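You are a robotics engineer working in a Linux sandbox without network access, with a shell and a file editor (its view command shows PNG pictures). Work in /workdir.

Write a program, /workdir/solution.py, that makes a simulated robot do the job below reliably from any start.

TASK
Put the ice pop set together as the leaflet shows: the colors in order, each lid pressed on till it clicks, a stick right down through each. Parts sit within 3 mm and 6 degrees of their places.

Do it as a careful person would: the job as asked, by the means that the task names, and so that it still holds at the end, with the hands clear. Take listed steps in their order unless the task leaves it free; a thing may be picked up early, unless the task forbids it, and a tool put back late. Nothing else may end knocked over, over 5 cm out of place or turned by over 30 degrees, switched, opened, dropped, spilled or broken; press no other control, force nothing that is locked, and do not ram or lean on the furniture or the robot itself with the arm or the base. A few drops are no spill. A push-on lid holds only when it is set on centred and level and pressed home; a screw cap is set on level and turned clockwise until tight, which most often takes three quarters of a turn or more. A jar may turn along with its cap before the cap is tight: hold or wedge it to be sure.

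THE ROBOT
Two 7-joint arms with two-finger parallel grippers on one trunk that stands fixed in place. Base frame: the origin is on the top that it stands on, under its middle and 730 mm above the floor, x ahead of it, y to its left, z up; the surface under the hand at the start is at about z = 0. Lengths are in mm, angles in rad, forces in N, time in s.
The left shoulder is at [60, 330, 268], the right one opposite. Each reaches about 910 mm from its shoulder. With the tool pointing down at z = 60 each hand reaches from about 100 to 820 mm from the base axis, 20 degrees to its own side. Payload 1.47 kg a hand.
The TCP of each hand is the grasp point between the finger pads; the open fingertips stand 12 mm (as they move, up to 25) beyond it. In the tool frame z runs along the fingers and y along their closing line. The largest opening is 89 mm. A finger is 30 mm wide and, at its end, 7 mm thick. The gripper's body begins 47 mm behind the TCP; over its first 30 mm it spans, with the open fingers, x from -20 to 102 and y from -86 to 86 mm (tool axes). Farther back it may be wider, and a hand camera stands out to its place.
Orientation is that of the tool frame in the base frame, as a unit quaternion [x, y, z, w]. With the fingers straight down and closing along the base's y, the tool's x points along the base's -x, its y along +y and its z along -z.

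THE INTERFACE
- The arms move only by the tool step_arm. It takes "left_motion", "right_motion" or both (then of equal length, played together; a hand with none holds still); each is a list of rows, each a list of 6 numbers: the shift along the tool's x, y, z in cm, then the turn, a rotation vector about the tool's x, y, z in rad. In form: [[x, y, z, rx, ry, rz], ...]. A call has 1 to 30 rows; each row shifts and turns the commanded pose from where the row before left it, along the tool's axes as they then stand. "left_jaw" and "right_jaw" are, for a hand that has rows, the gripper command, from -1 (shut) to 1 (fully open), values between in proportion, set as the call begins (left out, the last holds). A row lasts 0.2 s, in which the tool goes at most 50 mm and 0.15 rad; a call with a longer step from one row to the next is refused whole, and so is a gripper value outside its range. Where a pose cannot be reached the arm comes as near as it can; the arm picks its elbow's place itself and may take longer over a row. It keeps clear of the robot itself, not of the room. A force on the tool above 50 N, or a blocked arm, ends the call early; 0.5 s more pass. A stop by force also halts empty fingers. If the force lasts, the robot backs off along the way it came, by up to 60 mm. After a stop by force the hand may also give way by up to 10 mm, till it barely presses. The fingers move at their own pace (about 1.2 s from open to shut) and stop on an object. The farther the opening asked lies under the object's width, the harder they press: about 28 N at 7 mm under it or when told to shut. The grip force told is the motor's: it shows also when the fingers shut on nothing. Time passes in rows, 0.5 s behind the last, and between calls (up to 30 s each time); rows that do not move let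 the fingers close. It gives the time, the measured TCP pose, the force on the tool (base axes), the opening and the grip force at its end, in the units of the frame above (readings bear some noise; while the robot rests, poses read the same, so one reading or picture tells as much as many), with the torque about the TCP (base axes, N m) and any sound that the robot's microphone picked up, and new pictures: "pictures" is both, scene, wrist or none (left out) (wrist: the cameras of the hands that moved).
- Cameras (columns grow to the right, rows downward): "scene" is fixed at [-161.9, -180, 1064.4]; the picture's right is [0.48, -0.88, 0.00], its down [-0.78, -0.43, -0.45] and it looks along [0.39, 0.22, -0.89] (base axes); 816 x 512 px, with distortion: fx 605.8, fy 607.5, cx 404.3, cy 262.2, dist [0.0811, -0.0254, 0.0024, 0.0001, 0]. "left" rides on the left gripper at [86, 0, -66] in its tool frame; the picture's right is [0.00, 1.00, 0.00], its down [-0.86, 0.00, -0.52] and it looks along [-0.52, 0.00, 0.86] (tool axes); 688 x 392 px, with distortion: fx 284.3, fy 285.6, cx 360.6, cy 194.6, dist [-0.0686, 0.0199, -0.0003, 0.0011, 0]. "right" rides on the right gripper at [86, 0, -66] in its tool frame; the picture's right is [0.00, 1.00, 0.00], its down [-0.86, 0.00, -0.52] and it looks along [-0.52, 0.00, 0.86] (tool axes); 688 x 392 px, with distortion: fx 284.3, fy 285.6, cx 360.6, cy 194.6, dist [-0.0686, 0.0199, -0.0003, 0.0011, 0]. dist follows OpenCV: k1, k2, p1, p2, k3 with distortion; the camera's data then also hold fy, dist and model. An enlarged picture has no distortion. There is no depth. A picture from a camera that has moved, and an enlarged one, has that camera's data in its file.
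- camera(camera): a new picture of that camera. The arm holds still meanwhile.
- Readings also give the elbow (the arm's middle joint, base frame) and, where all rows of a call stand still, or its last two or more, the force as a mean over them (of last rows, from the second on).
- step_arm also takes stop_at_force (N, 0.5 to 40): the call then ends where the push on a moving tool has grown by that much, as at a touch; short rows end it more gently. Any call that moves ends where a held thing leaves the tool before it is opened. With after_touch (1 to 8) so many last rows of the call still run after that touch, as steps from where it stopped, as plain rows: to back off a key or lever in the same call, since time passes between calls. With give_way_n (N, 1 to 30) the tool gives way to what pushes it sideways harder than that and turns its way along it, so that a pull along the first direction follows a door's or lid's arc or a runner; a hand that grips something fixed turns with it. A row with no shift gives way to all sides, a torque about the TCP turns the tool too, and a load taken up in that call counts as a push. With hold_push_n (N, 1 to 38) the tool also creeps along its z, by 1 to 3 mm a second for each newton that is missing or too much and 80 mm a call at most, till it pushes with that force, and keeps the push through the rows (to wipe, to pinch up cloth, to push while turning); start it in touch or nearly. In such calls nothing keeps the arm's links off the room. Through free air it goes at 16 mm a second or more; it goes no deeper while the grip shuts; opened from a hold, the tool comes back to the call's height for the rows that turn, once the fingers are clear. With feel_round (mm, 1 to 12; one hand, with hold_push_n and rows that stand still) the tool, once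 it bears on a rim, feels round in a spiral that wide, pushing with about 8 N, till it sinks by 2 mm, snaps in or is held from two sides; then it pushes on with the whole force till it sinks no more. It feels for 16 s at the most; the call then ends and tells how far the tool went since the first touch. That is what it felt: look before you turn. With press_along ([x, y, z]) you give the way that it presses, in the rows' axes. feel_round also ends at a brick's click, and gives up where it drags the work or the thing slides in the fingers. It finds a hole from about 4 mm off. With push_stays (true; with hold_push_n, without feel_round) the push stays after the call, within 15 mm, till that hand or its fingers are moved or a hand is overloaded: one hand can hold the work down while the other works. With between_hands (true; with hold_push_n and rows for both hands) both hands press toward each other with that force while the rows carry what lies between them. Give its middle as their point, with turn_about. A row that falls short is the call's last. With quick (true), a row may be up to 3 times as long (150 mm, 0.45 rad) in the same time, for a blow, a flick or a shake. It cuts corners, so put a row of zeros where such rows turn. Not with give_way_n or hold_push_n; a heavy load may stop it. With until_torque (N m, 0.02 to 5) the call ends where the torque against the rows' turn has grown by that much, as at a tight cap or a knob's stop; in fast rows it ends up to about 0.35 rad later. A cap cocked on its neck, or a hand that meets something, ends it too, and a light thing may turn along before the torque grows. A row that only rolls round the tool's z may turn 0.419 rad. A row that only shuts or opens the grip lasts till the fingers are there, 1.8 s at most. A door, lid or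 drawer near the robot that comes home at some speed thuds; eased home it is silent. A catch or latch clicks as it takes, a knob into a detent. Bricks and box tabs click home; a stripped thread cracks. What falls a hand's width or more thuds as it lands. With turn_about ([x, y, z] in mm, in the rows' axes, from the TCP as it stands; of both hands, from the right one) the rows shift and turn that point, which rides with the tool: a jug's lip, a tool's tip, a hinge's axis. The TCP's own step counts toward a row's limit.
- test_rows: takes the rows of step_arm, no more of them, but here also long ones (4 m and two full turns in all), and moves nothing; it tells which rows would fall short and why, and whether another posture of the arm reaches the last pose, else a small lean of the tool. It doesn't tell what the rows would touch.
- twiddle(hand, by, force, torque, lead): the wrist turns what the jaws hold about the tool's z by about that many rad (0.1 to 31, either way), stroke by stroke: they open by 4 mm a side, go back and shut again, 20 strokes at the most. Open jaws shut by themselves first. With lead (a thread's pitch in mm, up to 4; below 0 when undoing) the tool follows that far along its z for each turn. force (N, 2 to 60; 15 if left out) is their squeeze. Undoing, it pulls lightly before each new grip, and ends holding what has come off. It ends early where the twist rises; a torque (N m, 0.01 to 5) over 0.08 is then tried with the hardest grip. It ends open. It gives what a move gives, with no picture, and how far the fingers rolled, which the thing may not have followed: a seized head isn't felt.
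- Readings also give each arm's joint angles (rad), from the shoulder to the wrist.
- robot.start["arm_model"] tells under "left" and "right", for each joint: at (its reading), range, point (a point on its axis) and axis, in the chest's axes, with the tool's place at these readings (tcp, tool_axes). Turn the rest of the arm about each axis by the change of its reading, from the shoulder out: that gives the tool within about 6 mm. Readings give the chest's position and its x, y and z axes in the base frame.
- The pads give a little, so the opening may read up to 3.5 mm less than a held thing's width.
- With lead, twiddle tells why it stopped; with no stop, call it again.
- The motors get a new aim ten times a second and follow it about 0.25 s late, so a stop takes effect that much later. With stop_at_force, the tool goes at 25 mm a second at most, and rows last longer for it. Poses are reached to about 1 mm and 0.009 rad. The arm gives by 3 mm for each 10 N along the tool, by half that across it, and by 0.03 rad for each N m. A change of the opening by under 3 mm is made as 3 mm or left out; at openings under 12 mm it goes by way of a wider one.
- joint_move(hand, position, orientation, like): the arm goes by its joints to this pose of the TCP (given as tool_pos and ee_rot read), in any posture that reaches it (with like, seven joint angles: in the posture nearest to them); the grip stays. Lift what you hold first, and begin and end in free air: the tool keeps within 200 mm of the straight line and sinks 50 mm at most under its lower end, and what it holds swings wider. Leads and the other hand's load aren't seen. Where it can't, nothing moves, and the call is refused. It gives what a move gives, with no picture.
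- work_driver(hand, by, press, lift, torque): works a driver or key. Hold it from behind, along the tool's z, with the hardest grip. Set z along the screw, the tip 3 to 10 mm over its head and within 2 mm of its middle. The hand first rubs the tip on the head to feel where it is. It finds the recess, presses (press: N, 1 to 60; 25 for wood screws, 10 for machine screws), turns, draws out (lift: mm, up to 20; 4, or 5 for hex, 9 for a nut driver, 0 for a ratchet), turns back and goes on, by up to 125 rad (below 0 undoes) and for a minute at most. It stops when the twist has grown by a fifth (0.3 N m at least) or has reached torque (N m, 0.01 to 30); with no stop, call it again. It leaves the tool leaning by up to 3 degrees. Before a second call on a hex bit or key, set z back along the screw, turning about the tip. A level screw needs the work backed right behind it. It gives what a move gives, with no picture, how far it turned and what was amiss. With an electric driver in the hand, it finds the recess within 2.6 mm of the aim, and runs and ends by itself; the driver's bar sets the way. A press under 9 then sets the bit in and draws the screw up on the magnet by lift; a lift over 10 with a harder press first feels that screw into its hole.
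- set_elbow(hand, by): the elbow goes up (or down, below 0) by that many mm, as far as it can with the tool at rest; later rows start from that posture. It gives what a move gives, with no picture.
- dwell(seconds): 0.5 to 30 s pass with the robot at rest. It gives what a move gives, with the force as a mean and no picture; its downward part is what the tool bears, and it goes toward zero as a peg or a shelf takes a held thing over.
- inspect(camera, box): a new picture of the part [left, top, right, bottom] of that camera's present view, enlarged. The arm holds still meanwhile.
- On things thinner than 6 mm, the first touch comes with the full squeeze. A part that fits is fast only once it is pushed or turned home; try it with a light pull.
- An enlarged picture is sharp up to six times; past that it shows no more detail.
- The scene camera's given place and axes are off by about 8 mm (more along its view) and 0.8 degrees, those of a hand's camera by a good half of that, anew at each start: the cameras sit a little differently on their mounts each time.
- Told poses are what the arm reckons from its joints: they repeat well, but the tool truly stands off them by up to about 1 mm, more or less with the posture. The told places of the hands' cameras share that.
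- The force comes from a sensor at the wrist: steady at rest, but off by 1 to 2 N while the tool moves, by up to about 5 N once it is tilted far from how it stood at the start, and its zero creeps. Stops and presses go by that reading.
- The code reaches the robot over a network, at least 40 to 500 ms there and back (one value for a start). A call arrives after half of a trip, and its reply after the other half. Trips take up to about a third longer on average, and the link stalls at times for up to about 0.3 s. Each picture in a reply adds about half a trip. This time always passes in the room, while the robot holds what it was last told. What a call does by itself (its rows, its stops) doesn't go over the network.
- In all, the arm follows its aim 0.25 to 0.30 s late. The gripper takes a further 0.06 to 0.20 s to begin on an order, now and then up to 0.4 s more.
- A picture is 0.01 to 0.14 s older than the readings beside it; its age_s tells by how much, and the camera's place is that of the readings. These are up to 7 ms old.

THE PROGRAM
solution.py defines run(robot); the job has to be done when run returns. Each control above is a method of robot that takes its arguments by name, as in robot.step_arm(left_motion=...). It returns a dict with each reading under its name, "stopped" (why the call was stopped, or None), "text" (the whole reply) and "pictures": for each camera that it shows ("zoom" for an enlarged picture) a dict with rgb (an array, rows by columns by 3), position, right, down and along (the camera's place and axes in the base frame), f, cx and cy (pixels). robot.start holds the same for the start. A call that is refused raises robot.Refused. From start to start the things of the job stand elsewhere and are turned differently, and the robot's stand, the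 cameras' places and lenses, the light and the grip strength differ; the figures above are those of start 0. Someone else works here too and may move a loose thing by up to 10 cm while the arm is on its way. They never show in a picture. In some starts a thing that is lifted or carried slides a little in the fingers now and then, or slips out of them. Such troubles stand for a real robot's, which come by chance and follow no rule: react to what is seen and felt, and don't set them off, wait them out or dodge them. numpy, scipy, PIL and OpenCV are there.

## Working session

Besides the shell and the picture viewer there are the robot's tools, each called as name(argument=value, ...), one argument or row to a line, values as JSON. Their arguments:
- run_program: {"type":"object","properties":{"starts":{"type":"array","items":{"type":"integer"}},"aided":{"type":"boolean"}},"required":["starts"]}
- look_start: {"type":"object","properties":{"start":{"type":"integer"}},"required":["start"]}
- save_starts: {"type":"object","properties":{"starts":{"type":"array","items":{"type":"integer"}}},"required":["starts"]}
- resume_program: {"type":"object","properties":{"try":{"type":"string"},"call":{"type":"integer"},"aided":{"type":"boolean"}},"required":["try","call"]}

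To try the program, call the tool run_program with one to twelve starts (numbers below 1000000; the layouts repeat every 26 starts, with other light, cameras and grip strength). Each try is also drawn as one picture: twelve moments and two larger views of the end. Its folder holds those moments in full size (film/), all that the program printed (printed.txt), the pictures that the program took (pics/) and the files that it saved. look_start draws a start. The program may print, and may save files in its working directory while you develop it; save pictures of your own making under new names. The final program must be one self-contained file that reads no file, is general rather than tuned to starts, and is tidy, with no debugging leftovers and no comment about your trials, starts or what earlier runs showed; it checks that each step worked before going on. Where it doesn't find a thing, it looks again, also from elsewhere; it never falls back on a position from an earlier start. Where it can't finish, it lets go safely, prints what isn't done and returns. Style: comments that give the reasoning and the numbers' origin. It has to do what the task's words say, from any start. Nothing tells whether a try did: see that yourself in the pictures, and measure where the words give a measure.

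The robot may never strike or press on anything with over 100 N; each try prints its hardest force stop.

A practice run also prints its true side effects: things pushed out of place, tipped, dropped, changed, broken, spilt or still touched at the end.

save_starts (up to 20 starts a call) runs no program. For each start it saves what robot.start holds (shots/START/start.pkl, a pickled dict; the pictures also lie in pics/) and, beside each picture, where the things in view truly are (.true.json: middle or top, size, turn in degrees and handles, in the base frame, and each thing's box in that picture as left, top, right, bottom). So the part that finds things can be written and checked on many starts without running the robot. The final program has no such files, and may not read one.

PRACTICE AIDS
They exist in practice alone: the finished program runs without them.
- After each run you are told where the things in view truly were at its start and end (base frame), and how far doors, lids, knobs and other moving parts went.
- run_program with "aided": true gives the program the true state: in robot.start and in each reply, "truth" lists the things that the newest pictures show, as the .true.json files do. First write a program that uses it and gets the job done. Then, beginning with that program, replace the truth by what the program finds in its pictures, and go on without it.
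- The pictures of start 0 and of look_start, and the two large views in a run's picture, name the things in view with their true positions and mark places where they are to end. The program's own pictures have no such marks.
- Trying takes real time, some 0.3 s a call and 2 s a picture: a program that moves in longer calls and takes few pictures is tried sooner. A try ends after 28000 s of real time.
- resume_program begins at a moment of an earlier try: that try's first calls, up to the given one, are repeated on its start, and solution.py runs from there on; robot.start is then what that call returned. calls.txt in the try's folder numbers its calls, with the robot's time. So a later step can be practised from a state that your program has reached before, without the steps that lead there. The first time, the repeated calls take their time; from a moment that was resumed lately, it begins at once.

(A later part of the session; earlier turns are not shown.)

```bash
cd /workdir; cat src/i_handling.py
```

```text
# ---------------------------------------------------------------------------------------------
# Handling: measuring a part and its seat, picking it up and setting it in
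# ---------------------------------------------------------------------------------------------

GOOD_FIT = 0.4          # share of a part's edge found in the picture; wrong places stay under 0.3
TOUCH = 5.0             # N; the force sensor errs by up to 3 N while the tool moves
SLIDE = 14.0            # the most that a part is taken to have slid down in the hand unseen
SIDEWAYS_GIVE = 0.15    # mm/N, the arm's give across the tool
# A part that meets the rim of its seat is tried again at these offsets, times the width of the range
# in which it goes in. They reach farthest along the hand's heading, where the camera judges worst.
PROBES = np.array([(0, 0, 0), (1, 0, 0), (-1, 0, 0), (0, 0.7, 0), (0, -0.7, 0), (2, 0, 0), (-2, 0, 0)])
CATCH = {STAND: 2.5, PLATE: 2.0, MOLD: 6.0, LID: 1.3, STICK: 3.0, POP: 6.0}


def landmarks(thing, near):
    """Points on the thing's edges; on a large thing only those close to that point."""
    loops = [loop for _, loop in thing.shape.marks] + [thing.shape.corners]
    points = carry(thing.pose, np.vstack(loops))
    if thing.shape.radius > 100:
        points = points[np.linalg.norm((points - near)[:, :2], axis=1) < 70]
    return points[::1 + len(points) // 60]


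def lowest_point(tool, gap):
    return finger_shape(gap).bottom(tool)


class Handler(Planner):
    """Moves one part at a time."""

    # Measuring ---------------------------------------------------------------------------------

    def visible(self, arm, pose, thing, points):
        """The share of these points of the thing that the camera sees with the tool at that pose."""
        view = arm.view.with_gap(arm.gap).from_tool(pose)
        if thing.shape is PLATE and unit(carry(inverse(thing.pose), view.eye))[2] < 0.25:
            return 0.0      # the edges that are fitted all lie on its top
        others = self.known(thing, arm.load) + self.fixed
        held = [arm.load.at(pose @ arm.load.grip)] if arm.load else []
        seen = view.sees(points, Solids(others + held), 6)
        # A stick has no outline against another.
        alike = Solids([other for other in self.sticks if other in others and thing.shape is STICK])
        return (seen & ~alike.hide(points, 2 * points - view.eye, margin=5)).mean()

    def backdrop(self, arm, pose):
        """The share of the load's outline that has bare table behind it with the tool at that pose."""
        eye = (pose @ TOOL_TO_CAMERA)[:3, 3]
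        corners = carry(pose @ arm.load.grip, arm.load.shape.corners[::3])
        points = np.linspace(corners, corners.mean(0), 3).reshape(-1, 3)
        ground = eye + (points - eye) * eye[2] / np.maximum(eye[2] - points[:, 2:], 40)
        hidden = Solids(self.known(arm.load) + self.fixed).hide(ground * (1, 1, 0), eye, 10, margin=12)
        return ((self.overhang(ground) == 0) & ~hidden).mean()

    def vantages(self, arm, pose, worth):
        """Takes the hand to the place near that pose that is worth the most, and then to two others
        if asked. The tool keeps its direction, so that the arm errs there much as at the pose."""
        heading = frame(yaw=yaw_of(pose) + 180)[:3, :3]
        shifts = grid((-100, -50, 0, 35, 70, 110), (0, -70, 70), (0, 50, 110))
        poses = np.array([shifted(pose, heading @ shift) for shift in shifts])
        joints, reached = self.reach(arm, poses)
        load = load_balls(arm.load.shape, arm.load.grip) if arm.load else ()
        clear = self.room(arm, arm.gap, load=load).clearance(joints)
        merits = np.full(len(poses), -np.inf)
        for k in np.flatnonzero(reached & (clear > 4)):
            merits[k] = worth(poses[k]) - np.linalg.norm(shifts[k]) / 700 - max(14 - clear[k], 0) / 40
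        for _ in range(3):
            best = merits.argmax()
            if not np.isfinite(merits[best]):
                return
            note("vantage", shifts[best], merits[best], clear[best])
            merits[np.linalg.norm(shifts - shifts[best], axis=1) < 60] = -np.inf
            try:
                self.go(arm, poses[best])
            except Blocked:
                continue
            yield

    def observe(self, arm, pose, thing, points):
        """Measures a resting thing from that pose, or from as near it as shows these points."""
        trouble = Blocked(f"the {arm.hand} hand cannot get a view of the {thing.name}")
        for _ in self.vantages(arm, pose, lambda tool: min(self.visible(arm, tool, thing, points), 0.85)):
            if self.measure_resting(arm, thing, points):
                return
            trouble = Missing(thing)
        raise trouble

    def measure(self, arm, thing, points, trials, about):
        """Fits the thing to an enlarged picture of these points; None if it is not there. A trial
        is (handicap, spread): one picture leaves some motions open, so an unlikely one has to fit
        clearly better."""
        view = self.zoom(arm, points, 12)
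        others = Solids(self.known(thing) + self.links(arm))
        # A part that has fallen into the tray lies in the rack's shade, and shows less of its edge.
        best, lead = None, GOOD_FIT - 0.1 * self.in_tray(thing)
        for handicap, spread in trials if view else ():
            if lead < 1 - handicap:
                keep_case(view, thing, self.known(thing), spread, about)
                pose, share = fit([view], thing, others, spread, about)
                if thing.shape is STICK:    # the block's grain passes for up to 0.7 of one, but is darker
                    share -= 0.35 * (1 - painted(view, thing.at(pose), others))
                note("measure", thing.name, "share", share, "pose", pose, "change", inverse(about) @ pose @ inverse(thing.pose) @ about)
                keep(view, thing.at(pose), self.known(thing))
                if share - handicap > lead:
                    best, lead = pose, share - handicap
        return best

    def measure_resting(self, arm, thing, points):
        """Measures a thing that rests on the table or in the rack, so that its height is known.
        Tells whether it is there."""
        standing = lean_of(thing.pose) < 10
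        turn = 1.0 if thing.shape.radius > 100 else 2.5 * (bool(thing.shape.period) or not standing)
        lean = 1.5 * (thing.shape is STICK and standing)        # sticks stand loosely in their holes
        about = frame(points[points[:, 2] > np.median(points[:, 2]) - 1].mean(0), yaw_of(thing.pose))
        # Upright, these show 0.65 of their edge or more; a stand that has tipped still passes for 0.45.
        more = 0.15 * (standing and thing.shape in (STAND, MOLD, LID))
        # The narrow trial is for faint edges next to strong ones, which draw the wide one away.
        trials = [(more, (4, 4, 0.3, lean, lean, turn)),
                  (more + 0.1, (1, 1, 0.3, lean / 2, lean / 2, turn / 2))]
        pose = self.measure(arm, thing, points, trials, about)
        # The plate's holes repeat, so a close look cannot tell how far it has been moved.
        if pose is None or (thing is self.plate and distance(pose, thing.pose) > 8):
            return False
        thing.pose = shifted(pose, (thing.pose[2, 3] - pose[2, 3]) * UP)
        return True

    def measure_load(self, arm, grip, near):
        """Finds how the part lies in the hand. The pads centre it and square it up between them,
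        but it can slide and swing along them, downward above all. Edges behind it would pass for
        its own, so it is held over bare table for that."""
        part = arm.load
        turn = 0.7 * bool(part.shape.period)
        swing = {PLATE: 0.6, STICK: 2.0}.get(part.shape, 1.0)
        drop = 0.5 if part.shape is STICK else 6.0      # a stick's slide looks like a swing; a touch tells
        trials = [(0, (0.8, 0.5, drop, 0.4, swing, turn)), (0.1, (3, 0.5, drop, 0.4, 4 * swing, turn)),
                  (0.15, (6, 0.5, 6, 0.4, 10 * swing, turn))]
        for _ in self.vantages(arm, near, lambda tool: self.backdrop(arm, tool)):
            self.check_load(arm, grip)
            pose = self.measure(arm, part, carry(part.pose, part.shape.corners), trials,
                                frame(carry(arm.pose, grip.pinch), yaw_of(arm.pose)))
            if pose is not None:
                part.pose, part.grip = pose, inverse(arm.pose) @ pose
                return
        raise Trouble(f"the {part.name} does not lie in the hand as it should")

    def check_load(self, arm, grip):
        if not grip.fits(arm.gap):
            raise Trouble(f"the {arm.hand} hand has no proper hold of the {arm.load.name}")

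    # Moving near things ------------------------------------------------------------------------

    def align(self, arm, pose):
        """Goes to the pose, and takes up what the arm falls short of it."""
        if not self.glide(arm, pose, stride=20.0, pause=2):
            raise Blocked(f"the {arm.hand} arm was stopped: {self.readings['stopped']}")
        if distance(arm.pose, pose) > 3 or angle_between(arm.pose, pose) > 2:
            raise Blocked(f"the {arm.hand} hand did not get to {np.round(pose[:3, 3])}")
        if np.linalg.norm(arm.pose[:2, 3] - pose[:2, 3]) > 0.7:
            self.glide(arm, pose, pause=2)

    def lower(self, arm, pose):
        """Straight down to the pose, or until it touches something; tells by how much it is short
        of the pose. A true touch stops the hand twice at the same height. The stop comes 0.3 s late,
        so the second try goes at half the pace."""
        height, stride = np.inf, 5.0
        while height - arm.pose[2, 3] > 1:
            height = arm.pose[2, 3]
            if self.glide(arm, pose, stride=stride, stop_at_force=TOUCH):
                break
            stride = 2.5
        return arm.pose[2, 3] - pose[2, 3]

    def raise_hand(self, arm, by, slant=0.0):
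        self.glide(arm, shifted(arm.pose, by * way_up(arm.pose, slant)), stride=15.0, pause=2)

    def press(self, arm, force):
        """Presses straight down until a click or that force, and eases off. The arm gives sideways
        under a load, which would drag the rack along, so the push grows in small steps, each of
        which takes that back."""
        def step(down):
            aim = shifted(line, (arm.pose[2, 3] - down - line[2, 3]) * UP)
            self.glide(arm, shifted(aim, SIDEWAYS_GIVE * (arm.force - zero) * (1, 1, 0)), pause=2)
            return (arm.force - zero)[2]

        line, zero = arm.pose, arm.force * (1, 1, 0)
        push = 0.0
        for _ in range(30):
            if self.clicked or push > force:
                break
            push = step(1.5)
        for _ in range(20):
            if push < 3:
                break
            push = step(-2.0)

    # Moving a part -----------------------------------------------------------------------------

    def grasp(self, part, plan, top):
        """Comes down on the part from above that height and shuts the jaws on it."""
        arm, grip, part.pose = plan.arm, plan.grip, plan.start
        hold = inverse(part.pose) @ plan.pick
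        tips = lowest_point(plan.pick, grip.width)
        over = top + 6 - tips
        hover = max(over + 30, CRUISE + 10 - tips)
        up = way_up(plan.pick, grip.slant)
        self.set_jaws(arm, grip.opening)
        self.observe(arm, shifted(plan.pick, hover * up), part, landmarks(part, part.middle))
        target = part.pose @ hold
        self.travel(arm, shifted(target, hover * up))
        if not self.can_glide(arm, target, shifted(target, CRUISE * up)):
            raise Blocked(f"the {arm.hand} hand cannot get down to the {part.name}")
        self.align(arm, shifted(target, over * up))
        # The last look comes from just above it: it may have been moved meanwhile.
        points = landmarks(part, part.middle)
        if self.visible(arm, arm.pose, part, points) > 0.4:
            if not self.measure_resting(arm, part, points):
                raise Missing(part)
            target = part.pose @ hold
            if distance(arm.pose, shifted(target, over * up)) > 2:
                self.align(arm, shifted(target, over * up))
        # A lying stick is so thin that the fingertips have to feel for what it lies on.
        feel = 2.0 * (part.shape is STICK and grip.lean > 0)
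        short = self.lower(arm, shifted(target, -feel * UP))
        if short > 2 + feel:
            raise Blocked(f"the fingers met something on their way down to the {part.name}")
        if feel and self.readings["stopped"]:
            self.raise_hand(arm, 0.8)
        self.glide(arm, gap=0, pause=2)
        if not grip.fits(arm.gap):
            self.glide(arm, gap=grip.opening, pause=2)
            raise Blocked(f"the fingers did not shut on the {part.name} as they should")
        part.grip = inverse(arm.pose) @ part.pose
        # Shutting has pushed it to the middle between the pads.
        part.grip[1, 3] -= carry(part.grip @ hold, grip.pinch)[1]

    def pick(self, part, plan):
        self.grasp(part, plan, part.shape.top(part.pose))
        plan.arm.load, part.former, part.seated = part, part.pose, False
        self.raise_hand(plan.arm, CRUISE, plan.grip.slant)
        part.base = None
        self.check_load(plan.arm, plan.grip)

    def seated_tool(self, arm, seat):
        """The tool's pose with its load in the seat, turned as little as its symmetry allows."""
        part = arm.load
        turn = yaw_of(inverse(seat.release) @ part.pose)
        if part.shape.period:
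            turn -= wrapped(turn, part.shape.period)
        return seat.release @ frame(yaw=turn) @ inverse(part.grip)

    def insert(self, part, plan, probes):
        """Measures the supports with the hand that brings the part, and sets the part in."""
        arm, seat = plan.arm, plan.seat
        above = shifted(plan.place, seat.rise * UP)
        for support in seat.supports:
            self.observe(arm, above, support, landmarks(support, seat.pose[:3, 3]))
        self.measure_load(arm, plan.grip, above)
        target = self.seated_tool(arm, seat)
        self.travel(arm, shifted(target, seat.rise * UP))
        if not self.can_glide(arm, target):
            raise Blocked(f"the {arm.hand} hand cannot take the {part.name} down")
        for offset in CATCH[part.shape] * PROBES[:probes if seat.supports else 1]:
            aim = shifted(target, carry(frame(yaw=yaw_of(target)), offset))
            self.align(arm, shifted(aim, (seat.depth + SLIDE) * UP))
            self.clicked = False    # the touch alone may already snap a lid on
            short = self.lower(arm, shifted(aim, -8 * UP)) - 8
            note("touch", part.name, "off", arm.pose[:3, 3] - target[:3, 3])
            self.check_load(arm, plan.grip)
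            # On a rim or a peg it stops at least 6 mm short; a stick, 58 mm.
            if -4 < short < (SLIDE if part.shape is STICK else 4):
                if part.shape is LID and seat.supports:
                    self.press(arm, 35)
                    if not self.clicked:
                        raise Misfit(f"the {part.name} did not click")
                return
            slide = short - seat.depth
            if -5 < slide <= 2.5:       # it is on the rim, or on the bevel inside that
                self.raise_hand(arm, 6)
                continue
            if part.shape is STICK and seat.supports and short > SLIDE:
                slide = self.sound(arm, shifted(aim, (seat.depth + LID_DECK - LID_TOP) * UP))
            elif slide < 0:
                break
            # It has slid down in the hand by that much, and needs another look.
            part.grip = inverse(arm.pose) @ shifted(part.pose, -slide * UP)
            break
        raise Misfit(f"the {part.name} does not go into its place")

    def sound(self, arm, level):
        """How far a stick has slid down in the hand. With the tool at that level its tip should
        meet the lid's deck, which it feels for 15 mm aside, between the chimney and the edge."""
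        beside = level @ frame((0, 15, 0))
        self.raise_hand(arm, max(level[2, 3] + 35 - arm.pose[2, 3], 15))
        self.align(arm, shifted(beside, (arm.pose[2, 3] - beside[2, 3]) * UP))
        slide = self.lower(arm, shifted(beside, -20 * UP)) - 20
        note("sound", slide)
        return slide * bool(self.readings["stopped"])

    def place(self, part, plan):
        arm, seat = plan.arm, plan.seat
        for probes in (1, 3, len(PROBES)):
            try:
                self.insert(part, plan, probes)
                break
            except (Misfit, Missing) as trouble:
                if probes == len(PROBES) or not arm.load:
                    raise
                note("TROUBLE in place", trouble)
                self.raise_load(arm, seat.pose[2, 3] + seat.rise)
                if isinstance(trouble, Missing):
                    self.find_again(trouble.thing)
                    plan = plan._replace(place=self.approach_seat(arm, plan.grip, part, seat)[1])
                    if plan.place is None or not (trouble.thing.seated or trouble.thing is self.tray):
                        raise Blocked(f"the {arm.hand} hand no longer reaches the place of the {part.name}")
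        self.let_go(arm, plan.grip.width + 10)
        part.pose = frame((*part.pose[:2, 3], seat.pose[2, 3]), yaw_of(part.pose), lean_of(seat.pose))
        if seat.supports:
            part.seated, part.base = True, self.tray
        points = landmarks(part, part.middle)
        if not (self.visible(arm, arm.pose, part, points) > 0.4 and self.measure_resting(arm, part, points)):
            self.observe(arm, arm.pose, part, points)
        note("placed", part.name, "off seat", inverse(seat.pose) @ part.pose, "in tray", inverse(self.tray.pose) @ part.pose)
        # One picture hardly tells how far away a stick is; once in its lid, it stands where that does.
        astray = seat.supports and distance(part.pose, seat.pose) > (20 if part.shape is STICK else 8)
        if astray or (seat.supports and part.shape is STICK):
            part.pose = seat.pose
        if astray:
            raise Missing(part)

    def raise_load(self, arm, level):
        """Straight up, until the load's lowest point is at that level."""
        self.raise_hand(arm, max(level - arm.load.shape.bottom(arm.load.pose), 0))

    def let_go(self, arm, gap, top=0.0):
        """Opens the jaws, and goes straight up until the fingers are clear of what they held."""
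        top = arm.load.shape.top(arm.load.pose) if arm.load else top
        arm.load = None
        self.glide(arm, gap=gap, pause=2)
        self.raise_hand(arm, max(max(top + 35, CRUISE + 10) - lowest_point(arm.pose, gap), 0))

    def put_aside(self, arm):
        """Sets the load down by feel, however it lies in the hand: on a free spot if the hand gets
        to one, else where it is."""
        part = arm.load
        self.raise_load(arm, RACK_TOP)
        height = arm.pose[2, 3] - part.shape.bottom(part.pose)
        room = self.room(arm, arm.gap + 20, floor=0.0)
        spots = self.free_spots(part, lean_of(part.pose) * (part.shape is not PLATE))
        for spot, turn in itertools.product(spots, (0, 180)):
            # The hand keeps its tilt, and turns the part as the spot has it.
            tool = frame(yaw=yaw_of(spot.pose) + turn - yaw_of(part.pose)) @ shifted(arm.pose, -part.middle)
            tool = shifted(tool, carry(spot.pose, part.shape.middle))
            tool[2, 3] = height
            joints, reached = self.reach(arm, [tool, shifted(tool, CRUISE * UP)])
            if reached.all() and room.clearance(joints, True).min() > 2:
                with contextlib.suppress(Blocked):
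                    self.go(arm, shifted(tool, CRUISE * UP))
                    break
        down = min(arm.pose[2, 3] - height + 25, lowest_point(arm.pose, arm.gap) - 2)
        self.lower(arm, shifted(arm.pose, -down * UP))
        self.let_go(arm, arm.gap + 20)
```

```bash
cd /workdir; ls -ld --time-style=full-iso runs/06[5-7]_* | awk '{print $7,$9}' | cut -c1-8,19-; ls shots | head -3; f=$(ls shots/*/pics/*scene.true.json | head -1); echo $f; head -c 900 $f; echo; cat tmp/sm.py; cat tmp/main_final.py; cat final.sh
```

```text
18:29:19 runs/065_start113
18:29:18 runs/065_start114
18:29:49 runs/065_start115
18:29:23 runs/065_start116
18:30:33 runs/065_start117
18:30:04 runs/065_start118
18:35:48 runs/065_start119
18:29:17 runs/065_start120
18:29:40 runs/065_start121
18:31:25 runs/065_start122
18:57:04 runs/066_start123
19:00:33 runs/066_start124
18:58:38 runs/066_start125
18:58:02 runs/066_start126
18:55:49 runs/066_start127
18:59:09 runs/066_start128
18:58:04 runs/066_start129
18:52:55 runs/066_start130
18:57:42 runs/066_start131
18:59:48 runs/066_start132
19:19:44 runs/067_start133
19:23:01 runs/067_start134
19:22:23 runs/067_start135
19:23:33 runs/067_start136
19:21:42 runs/067_start137
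19:23:56 runs/067_start138
19:20:46 runs/067_start139
19:23:14 runs/067_start140
19:21:59 runs/067_start141
19:20:38 runs/067_start142
0
1
10
shots/0/pics/000_scene.true.json
{"time_s": 0.0, "things": [{"name": "drip tray", "centre": [260.0, 24.0, 9.0], "size": [320.0, 100.0, 18.0], "yaw": -84.0, "tilt": 0, "foot_top_z": [0.0, 18.0], "box": [323, 242, 500, 352]}, {"name": "end stand", "centre": [331.0, 374.0, 41.0], "size": [20.0, 56.0, 82.0], "yaw": 134.0, "tilt": 0, "foot_top_z": [0.0, 82.0], "box": [268, 160, 286, 203]}, {"name": "end stand", "centre": [364.0, 298.0, 41.0], "size": [20.0, 56.0, 82.0], "yaw": 67.0, "tilt": 0, "foot_top_z": [0.0, 82.0], "box": [301, 166, 333, 205]}, {"name": "rack plate", "centre": [405.0, 1.0, 5.0], "size": [300.0, 56.0, 10.0], "yaw": -95.0, "tilt": 0, "foot_top_z": [0.0, 10.0], "box": [386, 193, 529, 292]}, {"name": "red pop mold", "centre": [450.0, 248.0, 40.0], "size": [43.0, 43.0, 80.0], "yaw": 85.0, "tilt": 0, "foot_top_z": [0.0, 80.0], "box": [348, 144, 370, 181]}, {"name": "wooden stick", "centre": [396.0, -209.0, 73
# compact summary of runs: sm.py RUNPREFIX
import sys,glob,re
for d in sorted(sum((glob.glob('/workdir/runs/%s*'%a) for a in sys.argv[1:]),[])):
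    L=open(d+'/log.txt').read().split('\n'); out=[]; cur=None; n=0; low=[]
    for l in L:
        m=re.match(r'   #(\d+)',l)
        if m: n=int(m.group(1))
        if l.startswith('PLAN'):
            m=re.match(r'PLAN (.*) (left|right) tilt (\S+) width (\S+) cost (\S+) (relay)?',l); nm=m.group(1).split(); nm=nm[0][0]+nm[1][0].upper() if len(nm)>1 else nm[0][2]
            out.append(' %s%s%s%s'%(nm,'<' if m.group(2)=='left' else '>',m.group(3) if m.group(3)!='0' else '','~' if m.group(6) else ''))
        elif l.startswith('TROUBLE'): out.append(' [#%d %s]'%(n,l[8:].replace('the ','').replace('in place ','').replace('does not go into its place','misfit').replace('is not where it was','missing').replace('slipped out of hand','DROP')[:70]))
        elif 'REFUSED' in l: out.append('!')
        elif l.startswith('test_rows') and 'every row' not in l: out.append('?')
        elif l.startswith('measure'):
            m=re.match(r'measure (.*) share (\S+)',l)
            if 0.25<float(m.group(2))<0.55: low.append('#%d %s %s'%(n,m.group(1),m.group(2)))
        elif l.startswith('calibrate'): out.append(' cal:'+' '.join(l.split(' [')[0].split()[-3:]))
        elif l.startswith('identify'):
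            m=re.match(r'identify (.*) (\S+) (\S+) \[',l)
            if float(m.group(2))<0.5: low.append('id %s %s/%s'%m.groups())
        elif l.startswith('CHECKPOINT') and 'survey' in l: out.append(' survey#%d'%n)
        elif l.startswith(('SEEN','NUDGE')): out.append('\n  '+l)
        elif re.match(r'[<\w>.]*(Error|Trouble|Missing|Blocked|Dropped|Misfit|Refused)',l): out.append('\n  END #%d %s'%(n,l[:150]))
    cp=[l for l in L if l.startswith('CHECKPOINT')]
    print(d.split('/')[-1]+':',''.join(out)); 
    if low: print('  low:','; '.join(low[:14]))
    if cp: print('  ',' '.join(cp[-1].split()[-4:]))


def run(robot):
    job = Assembly(robot)
    try:
        job.find_everything()
        job.assemble()
    except Trouble as trouble:
        print(f"Not finished: {trouble}.")
        parts = [*job.stands, job.plate, *job.molds, *job.lids, *job.sticks]
        print("Not in place:", ", ".join(part.name for part in parts if not part.seated) or "none")
    finally:
        job.withdraw()
#!/bin/bash
cd /workdir
python - <<'PY'
import ast,glob,re
src=''.join(open(f).read() for f in sorted(glob.glob('src/[a-y]_*.py')))+open('tmp/main_final.py').read()
lines=src.split('\n'); drop=set()
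for n in ast.walk(ast.parse(src)):
    if isinstance(n,ast.Expr) and isinstance(n.value,ast.Call) and getattr(n.value.func,'id','') in('note','keep','keep_case','checkpoint'):
        drop|=set(range(n.lineno-1,n.end_lineno))
out='\n'.join(l for k,l in enumerate(lines) if k not in drop)
ast.parse(out); open('solution.py','w').write(out)
PY
python -m pyflakes solution.py; wc -l solution.py
```

```bash
cd /workdir; for d in runs/065_* runs/066_*; do echo == $d; grep -a "SEEN\|NUDGE" $d/printed.txt | cut -c1-200; done
```

```text
== runs/065_start113
== runs/065_start114
== runs/065_start115
== runs/065_start116
== runs/065_start117
== runs/065_start118
== runs/065_start119
== runs/065_start120
== runs/065_start121
== runs/065_start122
== runs/066_start123
== runs/066_start124
== runs/066_start125
== runs/066_start126
== runs/066_start127
== runs/066_start128
== runs/066_start129
== runs/066_start130
== runs/066_start131
== runs/066_start132
```

```bash
cd /workdir; for d in runs/065_* runs/066_*; do echo == $d; grep -a "^SEEN\|^NUDGE" $d/log.txt | cut -c1-170; done
```

```text
== runs/065_start113
SEEN right [1.05, 2.46] [0.96, 0.48] [1.25, 1.01] [1.94, 0.62] [2.2, -0.87] [4.0, 3.83, 4.0, 4.0, 4.0]
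NUDGE red lid right [-2.06, 0.87, 0.0] left [-0.19, 0.1, 0.1] force [0.9, 0.9, -0.5]
NUDGE green lid right [-0.52, 1.62, 0.0] left [-0.15, -0.28, 0.1] force [0.7, 1.1, -0.8]
NUDGE purple lid right [0.72, 1.83, 0.0] left [0.14, 0.63, -0.1] force [0.5, 1.2, -0.4]
SEEN right [0.3, 0.71] [0.89, 0.47] [1.27, 1.04] [-0.01, -0.14] [0.96, 0.03] [4.0, 3.94, 3.92, 3.83, 4.0]
== runs/065_start114
SEEN right [1.7, 0.9] [0.31, 0.72] [-0.28, 1.25] [1.1, 0.05] [-0.74, 1.16] [4.0, 4.0, 4.0, 4.0, 4.0]
NUDGE red lid right [-0.88, 1.71, 0.0] left [0.35, -0.02, 0.1] force [0.2, -0.4, 0.3]
SEEN right [-0.12, -0.96] [0.24, 0.45] [-0.36, 1.1] [1.01, -0.05] [-0.91, 1.1] [4.0, 4.0, 3.96, 3.99, 3.98]
== runs/065_start115
SEEN right [1.22, -1.5] [0.92, -0.73] [1.24, -0.97] [1.99, -2.26] [1.46, -2.69] [3.84, 3.85, 4.0, 3.88, 4.0]
NUDGE red lid right [-1.06, -1.21, 0.0] left [0.08, 0.6, -0.0] force [-0.4, -0.1, 0.3]
NUDGE green lid right [-1.58, -1.95, 0.0] left [0.46, 0.48, -0.1] force [-0.4, 0.0, 0.0]
NUDGE purple lid right [-2.01, -1.57, 0.0] left [-0.29, 0.26, 0.0] force [-0.3, -0.3, 0.3]
SEEN right [-0.51, -1.07] [0.92, 0.35] [1.11, 0.09] [-0.3, -0.42] [0.01, -1.01] [4.0, 3.84, 4.0, 3.76, 4.0]
== runs/065_start116
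SEEN right [0.79, -0.28] [-0.38, 2.32] [-1.56, 1.51] [-0.43, 1.13] [-1.22, 2.18] [4.0, 4.0, 4.0, 3.99, 3.86]
NUDGE orange lid right [-1.24, -1.52, -0.0] left [-0.08, 0.0, -0.2] force [-0.2, 1.3, -0.3]
NUDGE yellow lid right [-0.08, -1.81, -0.0] left [-0.59, -0.41, -0.0] force [-0.3, 1.6, -0.5]
NUDGE purple lid right [-0.69, -1.97, -0.0] left [0.1, -0.1, -0.3] force [-0.2, 1.2, -0.9]
SEEN right [0.67, -0.19] [0.03, 0.27] [0.01, 0.42] [-0.53, 1.17] [-0.6, 0.36] [4.0, 4.0, 4.0, 3.94, 4.0]
== runs/065_start117
SEEN right [0.46, 0.29] [-0.69, -0.52] [0.76, -0.43] [-0.97, 1.12] [-1.25, -0.48] [4.0, 4.0, 4.0, 4.0, 3.99]
== runs/065_start118
SEEN left [-0.96, -2.65] [-1.43, -3.08] [-1.82, -2.56] [-1.22, -2.97] [-1.35, -0.99] [3.95, 4.0, 4.0, 4.0, 4.0]
NUDGE red lid left [-2.11, 0.5, 0.0] left [-0.17, 0.02, 0.2] force [1.2, 0.8, -0.3]
NUDGE orange lid left [-2.48, 0.82, 0.0] left [0.27, 0.6, -0.0] force [1.1, 0.8, -0.7]
NUDGE yellow lid left [-2.12, 1.16, 0.0] left [0.76, -0.32, -0.1] force [1.3, 1.1, 0.5]
NUDGE green lid left [-2.38, 0.67, 0.0] left [-0.34, 1.23, 0.1] force [2.1, 1.3, 1.8]
SEEN left [-0.51, -2.42] [-0.84, -1.43] [0.2, -0.75] [0.37, -1.25] [-0.92, -1.03] [3.98, 4.0, 3.88, 4.0, 4.0]
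NUDGE red lid left [-2.46, 0.23, 0.0] left [-0.31, 0.1, 0.2] force [0.8, 0.9, -0.7]
SEEN left [-0.94, -1.01] [-0.9, -1.0] [0.2, -0.44] [0.27, -1.03] [-1.05, -0.92] [4.0, 4.0, 3.83, 4.0, 4.0]
== runs/065_start119
SEEN left [0.96, 0.79] [0.75, 1.34] [-1.16, 1.79] [0.82, 1.35] [-1.91, 2.59] [4.0, 3.82, 3.83, 3.88, 3.74]
NUDGE yellow lid left [-1.53, -1.18, -0.0] left [-0.55, -0.08, 0.2] force [0.6, -0.3, 1.2]
NUDGE purple lid left [-2.2, -1.93, -0.0] left [0.2, -0.01, 0.2] force [1.0, 0.2, 1.7]
SEEN left [0.57, 2.52] [-1.06, 2.02] [0.42, 2.79] [-1.05, 2.16] [0.92, 0.34] [3.93, 3.89, 3.51, 3.98, 3.79]
NUDGE red lid left [-1.97, 0.27, -0.0] left [0.13, -0.18, 0.1] force [0.6, -0.5, 1.2]
NUDGE orange lid left [-1.48, -0.94, -0.0] left [0.35, -0.06, 0.2] force [0.6, -0.4, 2.2]
NUDGE yellow lid left [-2.17, 0.14, -0.0] left [0.17, 0.13, 0.1] force [1.2, 0.5, 1.6]
NUDGE green lid left [-1.59, -0.95, -0.0] left [0.06, 0.34, -0.2] force [2.1, 1.3, 4.1]
SEEN left [0.18, 0.81] [0.24, 0.66] [2.16, -2.01] [1.72, -2.24] [1.73, -1.55] [4.0, 3.62, 3.78, 3.5, 3.63]
NUDGE yellow lid left [1.52, 1.93, 0.0] left [-0.25, -0.07, -0.0] force [-0.1, -0.2, 1.7]
NUDGE green lid left [1.74, 1.58, 0.0] left [-0.13, 0.22, -0.1] force [-1.1, -1.0, 2.3]
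NUDGE purple lid left [1.16, 1.54, 0.0] left [0.02, 0.2, 0.1] force [-0.6, 0.6, 1.5]
SEEN left [0.16, 2.46] [0.45, 2.25] [0.82, 2.67] [1.88, 2.57] [2.1, 2.57] [3.94, 3.69, 3.64, 4.0, 3.81]
NUDGE red lid left [-1.76, -0.03, -0.0] left [0.5, -0.04, 0.0] force [1.1, 0.9, 1.6]
NUDGE orange lid left [-1.63, 0.19, -0.0] left [0.05, 0.43, -0.2] force [1.1, 1.5, 4.3]
NUDGE yellow lid left [-1.95, 0.43, -0.0] left [-0.29, -0.1, -0.6] force [2.8, -0.3, 1.8]
NUDGE green lid left [-1.94, 1.19, -0.0] left [-0.22, 0.19, -0.3] force [2.6, 0.2, 1.4]
NUDGE purple lid left [-1.96, 1.34, -0.0] left [-0.36, -0.01, -0.4] force [3.6, -0.8, 2.9]
SEEN left [2.26, -1.03] [1.12, -1.29] [-0.68, -2.25] [-0.03, -2.48] [-0.99, 0.43] [4.0, 3.97, 3.81, 3.42, 3.71]
NUDGE red lid left [0.65, 1.8, 0.0] left [0.12, -0.38, 0.2] force [1.2, -0.1, 1.6]
NUDGE orange lid left [0.92, 0.94, 0.0] left [0.54, -0.49, 0.1] force [0.9, -0.4, 1.7]
NUDGE yellow lid left [1.77, -0.38, 0.0] left [0.39, 0.54, 0.0] force [0.7, 0.0, 1.5]
NUDGE green lid left [1.9, 0.13, 0.0] left [-0.62, 0.67, -0.2] force [1.1, 0.2, 1.2]
SEEN left [1.62, -1.88] [-0.79, -2.31] [-1.08, -1.7] [-1.1, -0.61] [-1.6, 0.16] [4.0, 3.95, 3.88, 3.68, 3.74]
NUDGE red lid left [1.45, 1.48, 0.0] left [0.01, 0.28, -0.1] force [-0.1, 0.3, 1.6]
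NUDGE orange lid left [1.97, -0.5, 0.0] left [-0.06, -0.3, 0.0] force [-0.4, 0.3, 1.5]
NUDGE yellow lid left [1.49, -0.78, 0.0] left [-0.12, 0.2, -0.3] force [0.7, 0.9, 1.5]
SEEN left [1.51, 2.46] [2.15, 2.65] [2.07, 0.7] [-0.68, 1.44] [-0.91, 2.2] [3.84, 3.33, 4.0, 3.93, 3.8]
== runs/065_start120
SEEN left [0.06, 0.79] [1.52, 0.88] [1.93, -1.04] [2.08, -1.37] [1.82, -1.35] [4.0, 4.0, 4.0, 3.95, 4.0]
NUDGE orange lid left [-0.45, 1.27, 0.0] left [0.15, 0.72, 0.09] force [0.7, -0.7, -0.4]
NUDGE yellow lid left [1.06, 1.31, -0.0] left [0.25, -0.01, -0.0] force [0.6, -0.8, -0.5]
NUDGE green lid left [1.33, 1.37, -0.0] left [-0.09, 0.19, -0.1] force [0.8, -0.7, -0.4]
NUDGE purple lid left [1.28, 1.18, -0.0] left [-0.24, 0.12, -0.3] force [0.7, -0.8, -0.2]
SEEN left [0.07, 0.7] [1.31, -0.41] [0.49, -1.15] [0.84, -0.53] [0.5, -0.42] [4.0, 3.99, 4.0, 3.85, 3.98]
== runs/065_start121
SEEN right [-0.72, 2.08] [-1.27, -0.1] [-0.2, 1.59] [0.69, 1.6] [0.9, 0.65] [4.0, 4.0, 4.0, 4.0, 3.85]
NUDGE red lid right [-1.83, -0.8, -0.0] left [0.06, -0.01, -0.3] force [0.3, -0.2, 0.9]
NUDGE green lid right [-1.5, 0.51, -0.0] left [0.05, -0.31, 0.2] force [0.6, -0.6, 0.9]
SEEN right [-0.17, 0.39] [-1.46, 0.42] [-0.35, 1.99] [-0.57, -0.07] [0.7, 0.86] [4.0, 4.0, 4.0, 3.81, 3.89]
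NUDGE yellow lid right [-1.95, -0.51, -0.0] left [0.13, -0.74, 0.1] force [1.3, -0.6, 3.5]
SEEN right [-0.02, -0.66] [-1.19, -0.63] [-1.04, -1.17] [-0.57, -1.15] [0.68, -0.22] [4.0, 4.0, 4.0, 3.76, 3.95]
== runs/065_start122
SEEN right [-0.48, 0.1] [0.79, 0.84] [2.29, -0.19] [1.54, -0.76] [2.48, 2.15] [3.99, 3.8, 4.0, 4.0, 4.0]
NUDGE yellow lid right [-1.21, 1.49, -0.0] left [0.3, -0.11, -0.2] force [-0.5, 0.2, -0.4]
NUDGE green lid right [-0.43, 1.37, -0.0] left [0.03, 0.03, -0.5] force [0.1, -0.3, -0.5]
NUDGE purple lid right [-2.72, 0.25, -0.0] left [-0.31, -0.13, 0.0] force [-0.2, 0.4, -0.4]
SEEN right [-0.26, 0.36] [0.41, 1.1] [0.04, 0.49] [0.82, 0.53] [1.27, 0.32] [4.0, 3.91, 4.0, 4.0, 3.81]
== runs/066_start123
SEEN right [0.21, 2.69] [1.03, 2.15] [1.84, 2.69] [1.54, 1.94] [0.91, 3.21] [4.0, 4.0, 4.0, 4.0, 4.0]
NUDGE red lid right [-1.91, 0.22, 0.0] left [0.06, -0.28, -0.2] force [0.1, -1.2, 3.4]
NUDGE orange lid right [-1.51, 0.79, -0.0] left [-0.11, 0.34, 0.0] force [-0.1, -0.3, 0.1]
NUDGE yellow lid right [-1.87, 1.38, -0.0] left [0.35, -0.61, -0.0] force [0.2, -0.3, -0.1]
NUDGE green lid right [-1.35, 1.15, -0.0] left [0.47, 0.36, 0.1] force [-0.5, -0.6, 0.0]
NUDGE purple lid right [-2.27, 0.73, 0.0] left [-0.03, 0.15, -0.2] force [-0.3, -0.4, 0.5]
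SEEN right [-0.59, 1.43] [0.45, 0.75] [-0.27, 0.34] [0.81, 0.72] [0.23, 1.54] [4.0, 4.0, 3.77, 4.0, 3.96]
== runs/066_start124
SEEN right [0.01, 1.91] [0.36, 1.8] [-0.5, 1.71] [0.25, 1.02] [1.19, -0.04] [4.0, 3.94, 3.99, 3.89, 3.86]
NUDGE red lid right [-1.56, 0.32, -0.0] left [-0.24, 0.6, -0.1] force [0.6, 0.4, 0.3]
NUDGE orange lid right [-1.41, 0.59, -0.0] left [-0.15, 0.23, 0.1] force [0.6, 0.4, 0.4]
NUDGE yellow lid right [-1.48, -0.13, -0.0] left [0.14, -0.02, -0.1] force [0.6, 0.3, 0.5]
SEEN right [-0.57, 1.21] [-0.06, 0.35] [-0.48, 1.39] [0.05, 1.75] [1.09, 0.86] [4.0, 3.89, 3.95, 3.9, 3.97]
NUDGE green lid right [-1.71, 0.4, -0.0] left [0.07, 0.07, 0.1] force [0.4, 0.7, 0.3]
SEEN right [-0.52, 1.26] [-0.0, 0.32] [-0.48, 1.41] [-0.26, -0.02] [1.08, 0.88] [4.0, 3.89, 3.96, 3.76, 3.99]
== runs/066_start125
SEEN right [-1.14, 2.48] [-1.8, 2.81] [-0.4, 2.66] [-0.39, 1.64] [-0.77, 2.58] [4.0, 4.0, 4.0, 3.83, 3.82]
NUDGE red lid right [-1.98, -0.71, -0.0] left [0.39, 0.11, 0.0] force [-0.4, -0.3, 1.4]
NUDGE orange lid right [-2.27, -1.2, -0.0] left [0.05, 0.07, -0.0] force [0.2, -0.1, 0.7]
NUDGE yellow lid right [-2.07, -0.14, -0.0] left [-0.26, 0.01, 0.1] force [0.3, -0.5, 0.8]
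NUDGE purple lid right [-2.03, -0.43, -0.0] left [0.18, 0.06, -0.5] force [2.1, 0.0, 1.0]
SEEN right [0.01, -0.24] [-0.43, 0.29] [-0.0, -0.96] [-1.15, 0.69] [0.41, 0.56] [2.95, 3.98, 4.0, 3.81, 3.9]
== runs/066_start126
SEEN left [-0.41, 0.07] [-0.82, 1.12] [-0.82, 0.96] [-0.59, 1.59] [-0.25, 0.43] [4.0, 3.61, 4.0, 4.0, 4.0]
== runs/066_start127
SEEN right [1.06, 1.85] [0.46, 1.15] [0.63, 0.4] [1.31, 1.42] [0.87, 2.26] [4.0, 3.92, 4.0, 3.98, 4.0]
NUDGE red lid right [-1.52, 0.92, -0.0] left [0.17, 0.34, -0.3] force [0.1, 0.2, -0.6]
NUDGE green lid right [-1.16, 1.12, -0.0] left [-1.14, -0.37, -0.0] force [0.3, -0.1, -0.5]
NUDGE purple lid right [-1.87, 0.77, -0.0] left [-0.31, 0.34, -0.0] force [-0.4, 0.0, -0.5]
SEEN right [0.27, -0.55] [0.38, 0.75] [0.53, -0.24] [-0.54, -1.47] [0.41, 0.69] [4.0, 3.75, 4.0, 3.58, 3.99]
== runs/066_start128
SEEN left [-0.3, 0.12] [-0.89, 0.86] [-1.19, -0.09] [0.51, -1.9] [0.27, -2.08] [3.92, 3.97, 4.0, 4.0, 3.0]
NUDGE green lid left [1.75, 0.38, 0.0] left [0.06, -0.51, 0.1] force [-0.1, 0.5, -0.3]
NUDGE purple lid left [1.9, 0.16, 0.0] left [0.32, 0.03, -0.0] force [-0.6, -0.3, 2.8]
SEEN left [-0.49, 0.46] [-1.01, 1.3] [-1.39, 0.44] [-1.03, 0.89] [0.35, 1.86] [3.94, 4.0, 4.0, 3.7, 3.4]
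NUDGE purple lid left [-1.84, 0.44, 0.0] left [0.37, -0.38, -0.1] force [0.4, 0.9, 0.3]
SEEN left [-0.49, 0.43] [-0.92, 1.29] [-1.34, 0.43] [-1.03, 0.9] [-0.84, -0.8] [4.0, 4.0, 4.0, 3.48, 2.91]
== runs/066_start129
SEEN right [-1.62, -1.51] [-0.7, 0.44] [-0.04, 0.22] [-1.19, 0.06] [-1.17, 0.8] [4.0, 3.98, 4.0, 4.0, 3.99]
NUDGE red lid right [-1.3, 1.79, 0.0] left [0.23, 0.28, -0.3] force [-0.1, -0.4, 0.3]
SEEN right [-0.36, 0.05] [-0.63, 0.54] [0.05, 0.33] [-1.15, 0.1] [-1.01, 0.91] [4.0, 3.88, 4.0, 4.0, 4.0]
== runs/066_start130
== runs/066_start131
SEEN left [-1.07, 1.31] [-1.27, 2.34] [-1.23, 1.84] [-1.7, 0.17] [-0.7, -0.8] [4.0, 4.0, 3.91, 4.0, 4.0]
NUDGE orange lid left [-2.05, -0.86, -0.0] left [0.09, -0.23, -0.0] force [0.1, 0.4, 0.1]
NUDGE yellow lid left [-1.63, -0.87, -0.0] left [0.29, -0.36, 0.0] force [0.1, 0.6, 0.1]
NUDGE green lid left [-0.28, -1.39, 0.0] left [0.46, 0.09, 0.0] force [0.2, 0.5, 0.1]
SEEN left [-1.2, 1.34] [-0.57, 0.41] [-0.5, 0.3] [-0.49, -0.43] [-0.74, -0.85] [4.0, 3.99, 4.0, 4.0, 3.88]
NUDGE red lid left [-1.45, -1.06, -0.0] left [0.23, 0.23, -0.0] force [0.0, 1.2, 0.4]
SEEN left [0.58, -0.35] [-0.34, 0.23] [-0.32, 0.26] [-0.26, -0.35] [-1.12, -0.5] [3.99, 3.98, 3.96, 4.0, 3.95]
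== runs/066_start132
SEEN left [-1.92, 0.43] [-0.35, 2.42] [-0.89, 2.54] [-0.82, 1.91] [0.81, 1.94] [4.0, 3.98, 3.94, 3.79, 3.86]
NUDGE red lid left [-0.31, -1.37, 0.0] left [0.16, -0.13, 0.1] force [-0.4, 0.0, 0.5]
NUDGE orange lid left [-1.73, -0.25, -0.0] left [-0.23, 0.35, -0.1] force [-0.3, 0.0, 0.6]
NUDGE yellow lid left [-1.82, -0.63, -0.0] left [-0.23, -0.13, -0.0] force [-0.5, -0.2, 0.4]
NUDGE green lid left [-1.36, -0.58, -0.0] left [-0.29, 0.22, -0.3] force [-0.4, 0.1, 0.8]
NUDGE purple lid left [-1.39, 0.58, -0.0] left [0.28, -0.12, -0.0] force [-0.5, 0.0, 0.5]
SEEN left [-0.88, 0.99] [0.25, 1.64] [-0.19, 1.67] [-0.09, 0.95] [0.12, 0.94] [4.0, 3.62, 3.95, 3.71, 3.52]
```

```bash
cd /workdir; cat src/z_dev.py; cat tmp/main_full.py; cat build.sh; ls runs/067_start136/pics | tail -30; ls runs/067_start136/film
```

```text
# DEV
import pickle, time, builtins, warnings
warnings.filterwarnings('ignore',message='Gimbal')
LOG=open('log.txt','w')
def log(*a): builtins.print(*a,file=LOG,flush=True)
def note(*args):
    out=[]
    for a in args:
        if isinstance(a,np.ndarray) and a.shape==(4,4):
            out.append(str(np.round(np.r_[a[:3,3],Rotation.from_matrix(a[:3,:3]).as_euler('ZYX',degrees=True)],1).tolist()))
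        elif isinstance(a,(np.ndarray,tuple)): out.append(str(np.round(np.array(a,float),2).tolist()))
        elif isinstance(a,(float,np.floating)): out.append('%.2f'%a)
        else: out.append(str(a))
    log(*out)
class Spy:
    def __init__(s,robot):
        s.r=robot; s.start=robot.start; s.Refused=robot.Refused; s.n=0
    def __getattr__(s,name):
        def f(**k):
            try: r=getattr(s.r,name)(**k)
            except s.r.Refused as e:
                s.n+=1; log('   #%d REFUSED'%s.n,name,{a:np.round(b,2).tolist() if isinstance(b,list) else b for a,b in k.items() if 'motion' not in a},e); raise
            s.n+=1
            if name=='test_rows': return r
            extra=[l[:120] for l in r['text'].split('\n') if l and not l.startswith('stopped') and not l.startswith(('left_','right_','chest','time_s','truth')) and 'joints allow' not in l]
            h=k.get('hand') or k.get('camera') or ('left' if 'left_motion' in k else 'right')
            if name in('step_arm','joint_move'):
                log('   #%d t=%.1f %s %s'%(s.n,r['time_s'],name[:5],h[0]),r[h+'_tool_pos'],'F',r[h+'_contact_force'],'gap',r[h+'_finger_gap'],'q',np.round(r[h+'_joint angles'],2).tolist(),{a:b for a,b in k.items() if a not in('hand','position','orientation','like') and 'motion' not in a} or '',(r['stopped'] or '')[:75],extra or '')
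            elif name in('camera','inspect'): log('   #%d'%s.n,name,h,k.get('box',''))
            return r
        return f
import os
KEPT=[0]
def keep(view,thing,others):
    KEPT[0]+=1; os.makedirs('fits',exist_ok=True)
    im=np.clip(view.rgb*view.gray,0,255).astype(np.uint8)[:,:,::-1].copy(); raw=im.copy()
    e=Edges(view,thing,Solids(others+view.robot))
    if len(e.points):
        e.match(thing.pose,3); m=e.misses(thing.pose); p=view.project(carry(thing.pose,e.points))
        for q,w,mm in zip(p,e.weight,m):
            cv2.circle(im,tuple(np.rint(q*16).astype(int)),14,(0,255,0) if w>.5 and abs(mm)<0.8+0.2*view.scale_at(thing.middle) else ((0,255,255) if w>.5 else (255,0,255)),-1,cv2.LINE_AA,4)
    cv2.putText(im,'%d %s'%(KEPT[0],thing.name),(5,20),0,.7,(255,255,255),2)
    cv2.imwrite('fits/%03d.jpg'%KEPT[0],im); log('      fit picture',KEPT[0])
def keep_case(view,thing,others,spread,about):
    os.makedirs('cases',exist_ok=True)
    pickle.dump(dict(n=KEPT[0]+1,f=view.focal[0],told=view.told,mount=view.arm.mount,gap=view.arm.gap,gray=view.gray,thing=(thing.name,thing.pose),others=[(t.name,t.pose) for t in others],spread=spread,about=about,held=thing is view.arm.load),open('cases/%03d.pkl'%(KEPT[0]+1),'wb'))
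def state_of(w):
    return dict(things=[(t.name,t.pose,t.seated) for t in w.things],more=[(t.base and w.things.index(t.base),t.former) for t in w.things],stands=[w.things.index(s) for s in w.stands],mounts=[a.mount for a in w.arms],sides=w.sides,start=w.dev_start,n=w.robot.n,readings={k:v for k,v in w.readings.items() if k!='pictures'})
def checkpoint(w,name):
    pickle.dump(state_of(w),open('cp_%03d.pkl'%w.robot.n,'wb')); log('CHECKPOINT',w.robot.n,name,'t',w.readings['time_s'],'cpu %.0f'%time.process_time())
def restore(cls,robot,path):
    S=pickle.load(open(path,'rb')); spy=Spy(robot); spy.start=dict(S['start']); spy.start.update(robot.start); spy.start.update(S['readings']); spy.n=S['n']
    w=cls(spy); w.dev_start=S['start']; w.sides=S['sides']
    for t,(n,p,s) in zip(w.things,S['things']): t.pose,t.seated=p,s
    for t in w.things:
        if t.seated: t.base=w.tray
    for t,(b,f) in zip(w.things,S.get('more',[])): t.base,t.former=b and w.things[b],f
    w.floor=85
    w.stands=[w.things[k] for k in S['stands']]
    for a,m in zip(w.arms,S['mounts']): a.mount=m
    for a in w.arms: w.look(a)
    return w
def truth_in_tray(robot):
    T=[]
    for c in ('scene','left','right'):
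        r=robot.camera(camera=c)['truth']; T+=r if isinstance(r,list) else r['things']
    T={(t['name'],tuple(t['centre'])):t for t in T}
    tray=[t for t in T.values() if t['name']=='drip tray'][0]; F=inverse(frame(tray['centre'],tray['yaw']))
    out=[]
    for (n,c),t in sorted(T.items()):
        p=carry(F,c); pitch=138 if 'stand' in n else 50
        if abs(p[1])<20 and n!='drip tray' and 'stick' not in n: out.append('%s(%.1f %.1f)'%(n[:3]+n[-3],p[0]-pitch*round(p[0]/pitch),p[1]))
    log('TRUTH tray',tray['centre'],tray['yaw'],*out)
def run(robot):
    import traceback
    w=Assembly(Spy(robot)); w.dev_start={k:v for k,v in robot.start.items() if k!='pictures'}
    keepv=[]; look=w.look
    def look2(arm):
        v=look(arm); keepv.append((w.robot.n,arm.hand,dict((k,x) for k,x in w.readings.items() if k not in('pictures',)))); return v
    w.look=look2
    try:
        try: w.find_everything()
        finally: pickle.dump(dict(keep=keepv,start=w.dev_start,sides=w.sides,things=[(th.name,th.pose) for th in w.things],mounts=[a.mount for a in w.arms]),open('survey.pkl','wb'))
        checkpoint(w,'survey')
        w.assemble(); w.withdraw()
    except Exception:
        log(traceback.format_exc()); print(traceback.format_exc()[-300:])
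#!/bin/bash
cd /workdir; cat src/[a-y]_*.py src/z_dev.py $1 > solution.py; python -m pyflakes solution.py 2>/dev/null; python -c "import ast;ast.parse(open('solution.py').read())"; wc -l solution.py
807_zoom.json
807_zoom.png
811_zoom.json
811_zoom.png
815_zoom.json
815_zoom.png
820_zoom.json
820_zoom.png
825_zoom.json
825_zoom.png
834_zoom.json
834_zoom.png
838_zoom.json
838_zoom.png
850_zoom.json
850_zoom.png
854_zoom.json
854_zoom.png
867_zoom.json
867_zoom.png
871_zoom.json
871_zoom.png
881_zoom.json
881_zoom.png
885_zoom.json
885_zoom.png
889_zoom.json
889_zoom.png
893_zoom.json
893_zoom.png
00_0s.png
01_34s.png
02_104s.png
03_195s.png
04_273s.png
05_383s.png
06_531s.png
07_726s.png
08_941s.png
09_1162s.png
10_1360s.png
11_1573s.png
```

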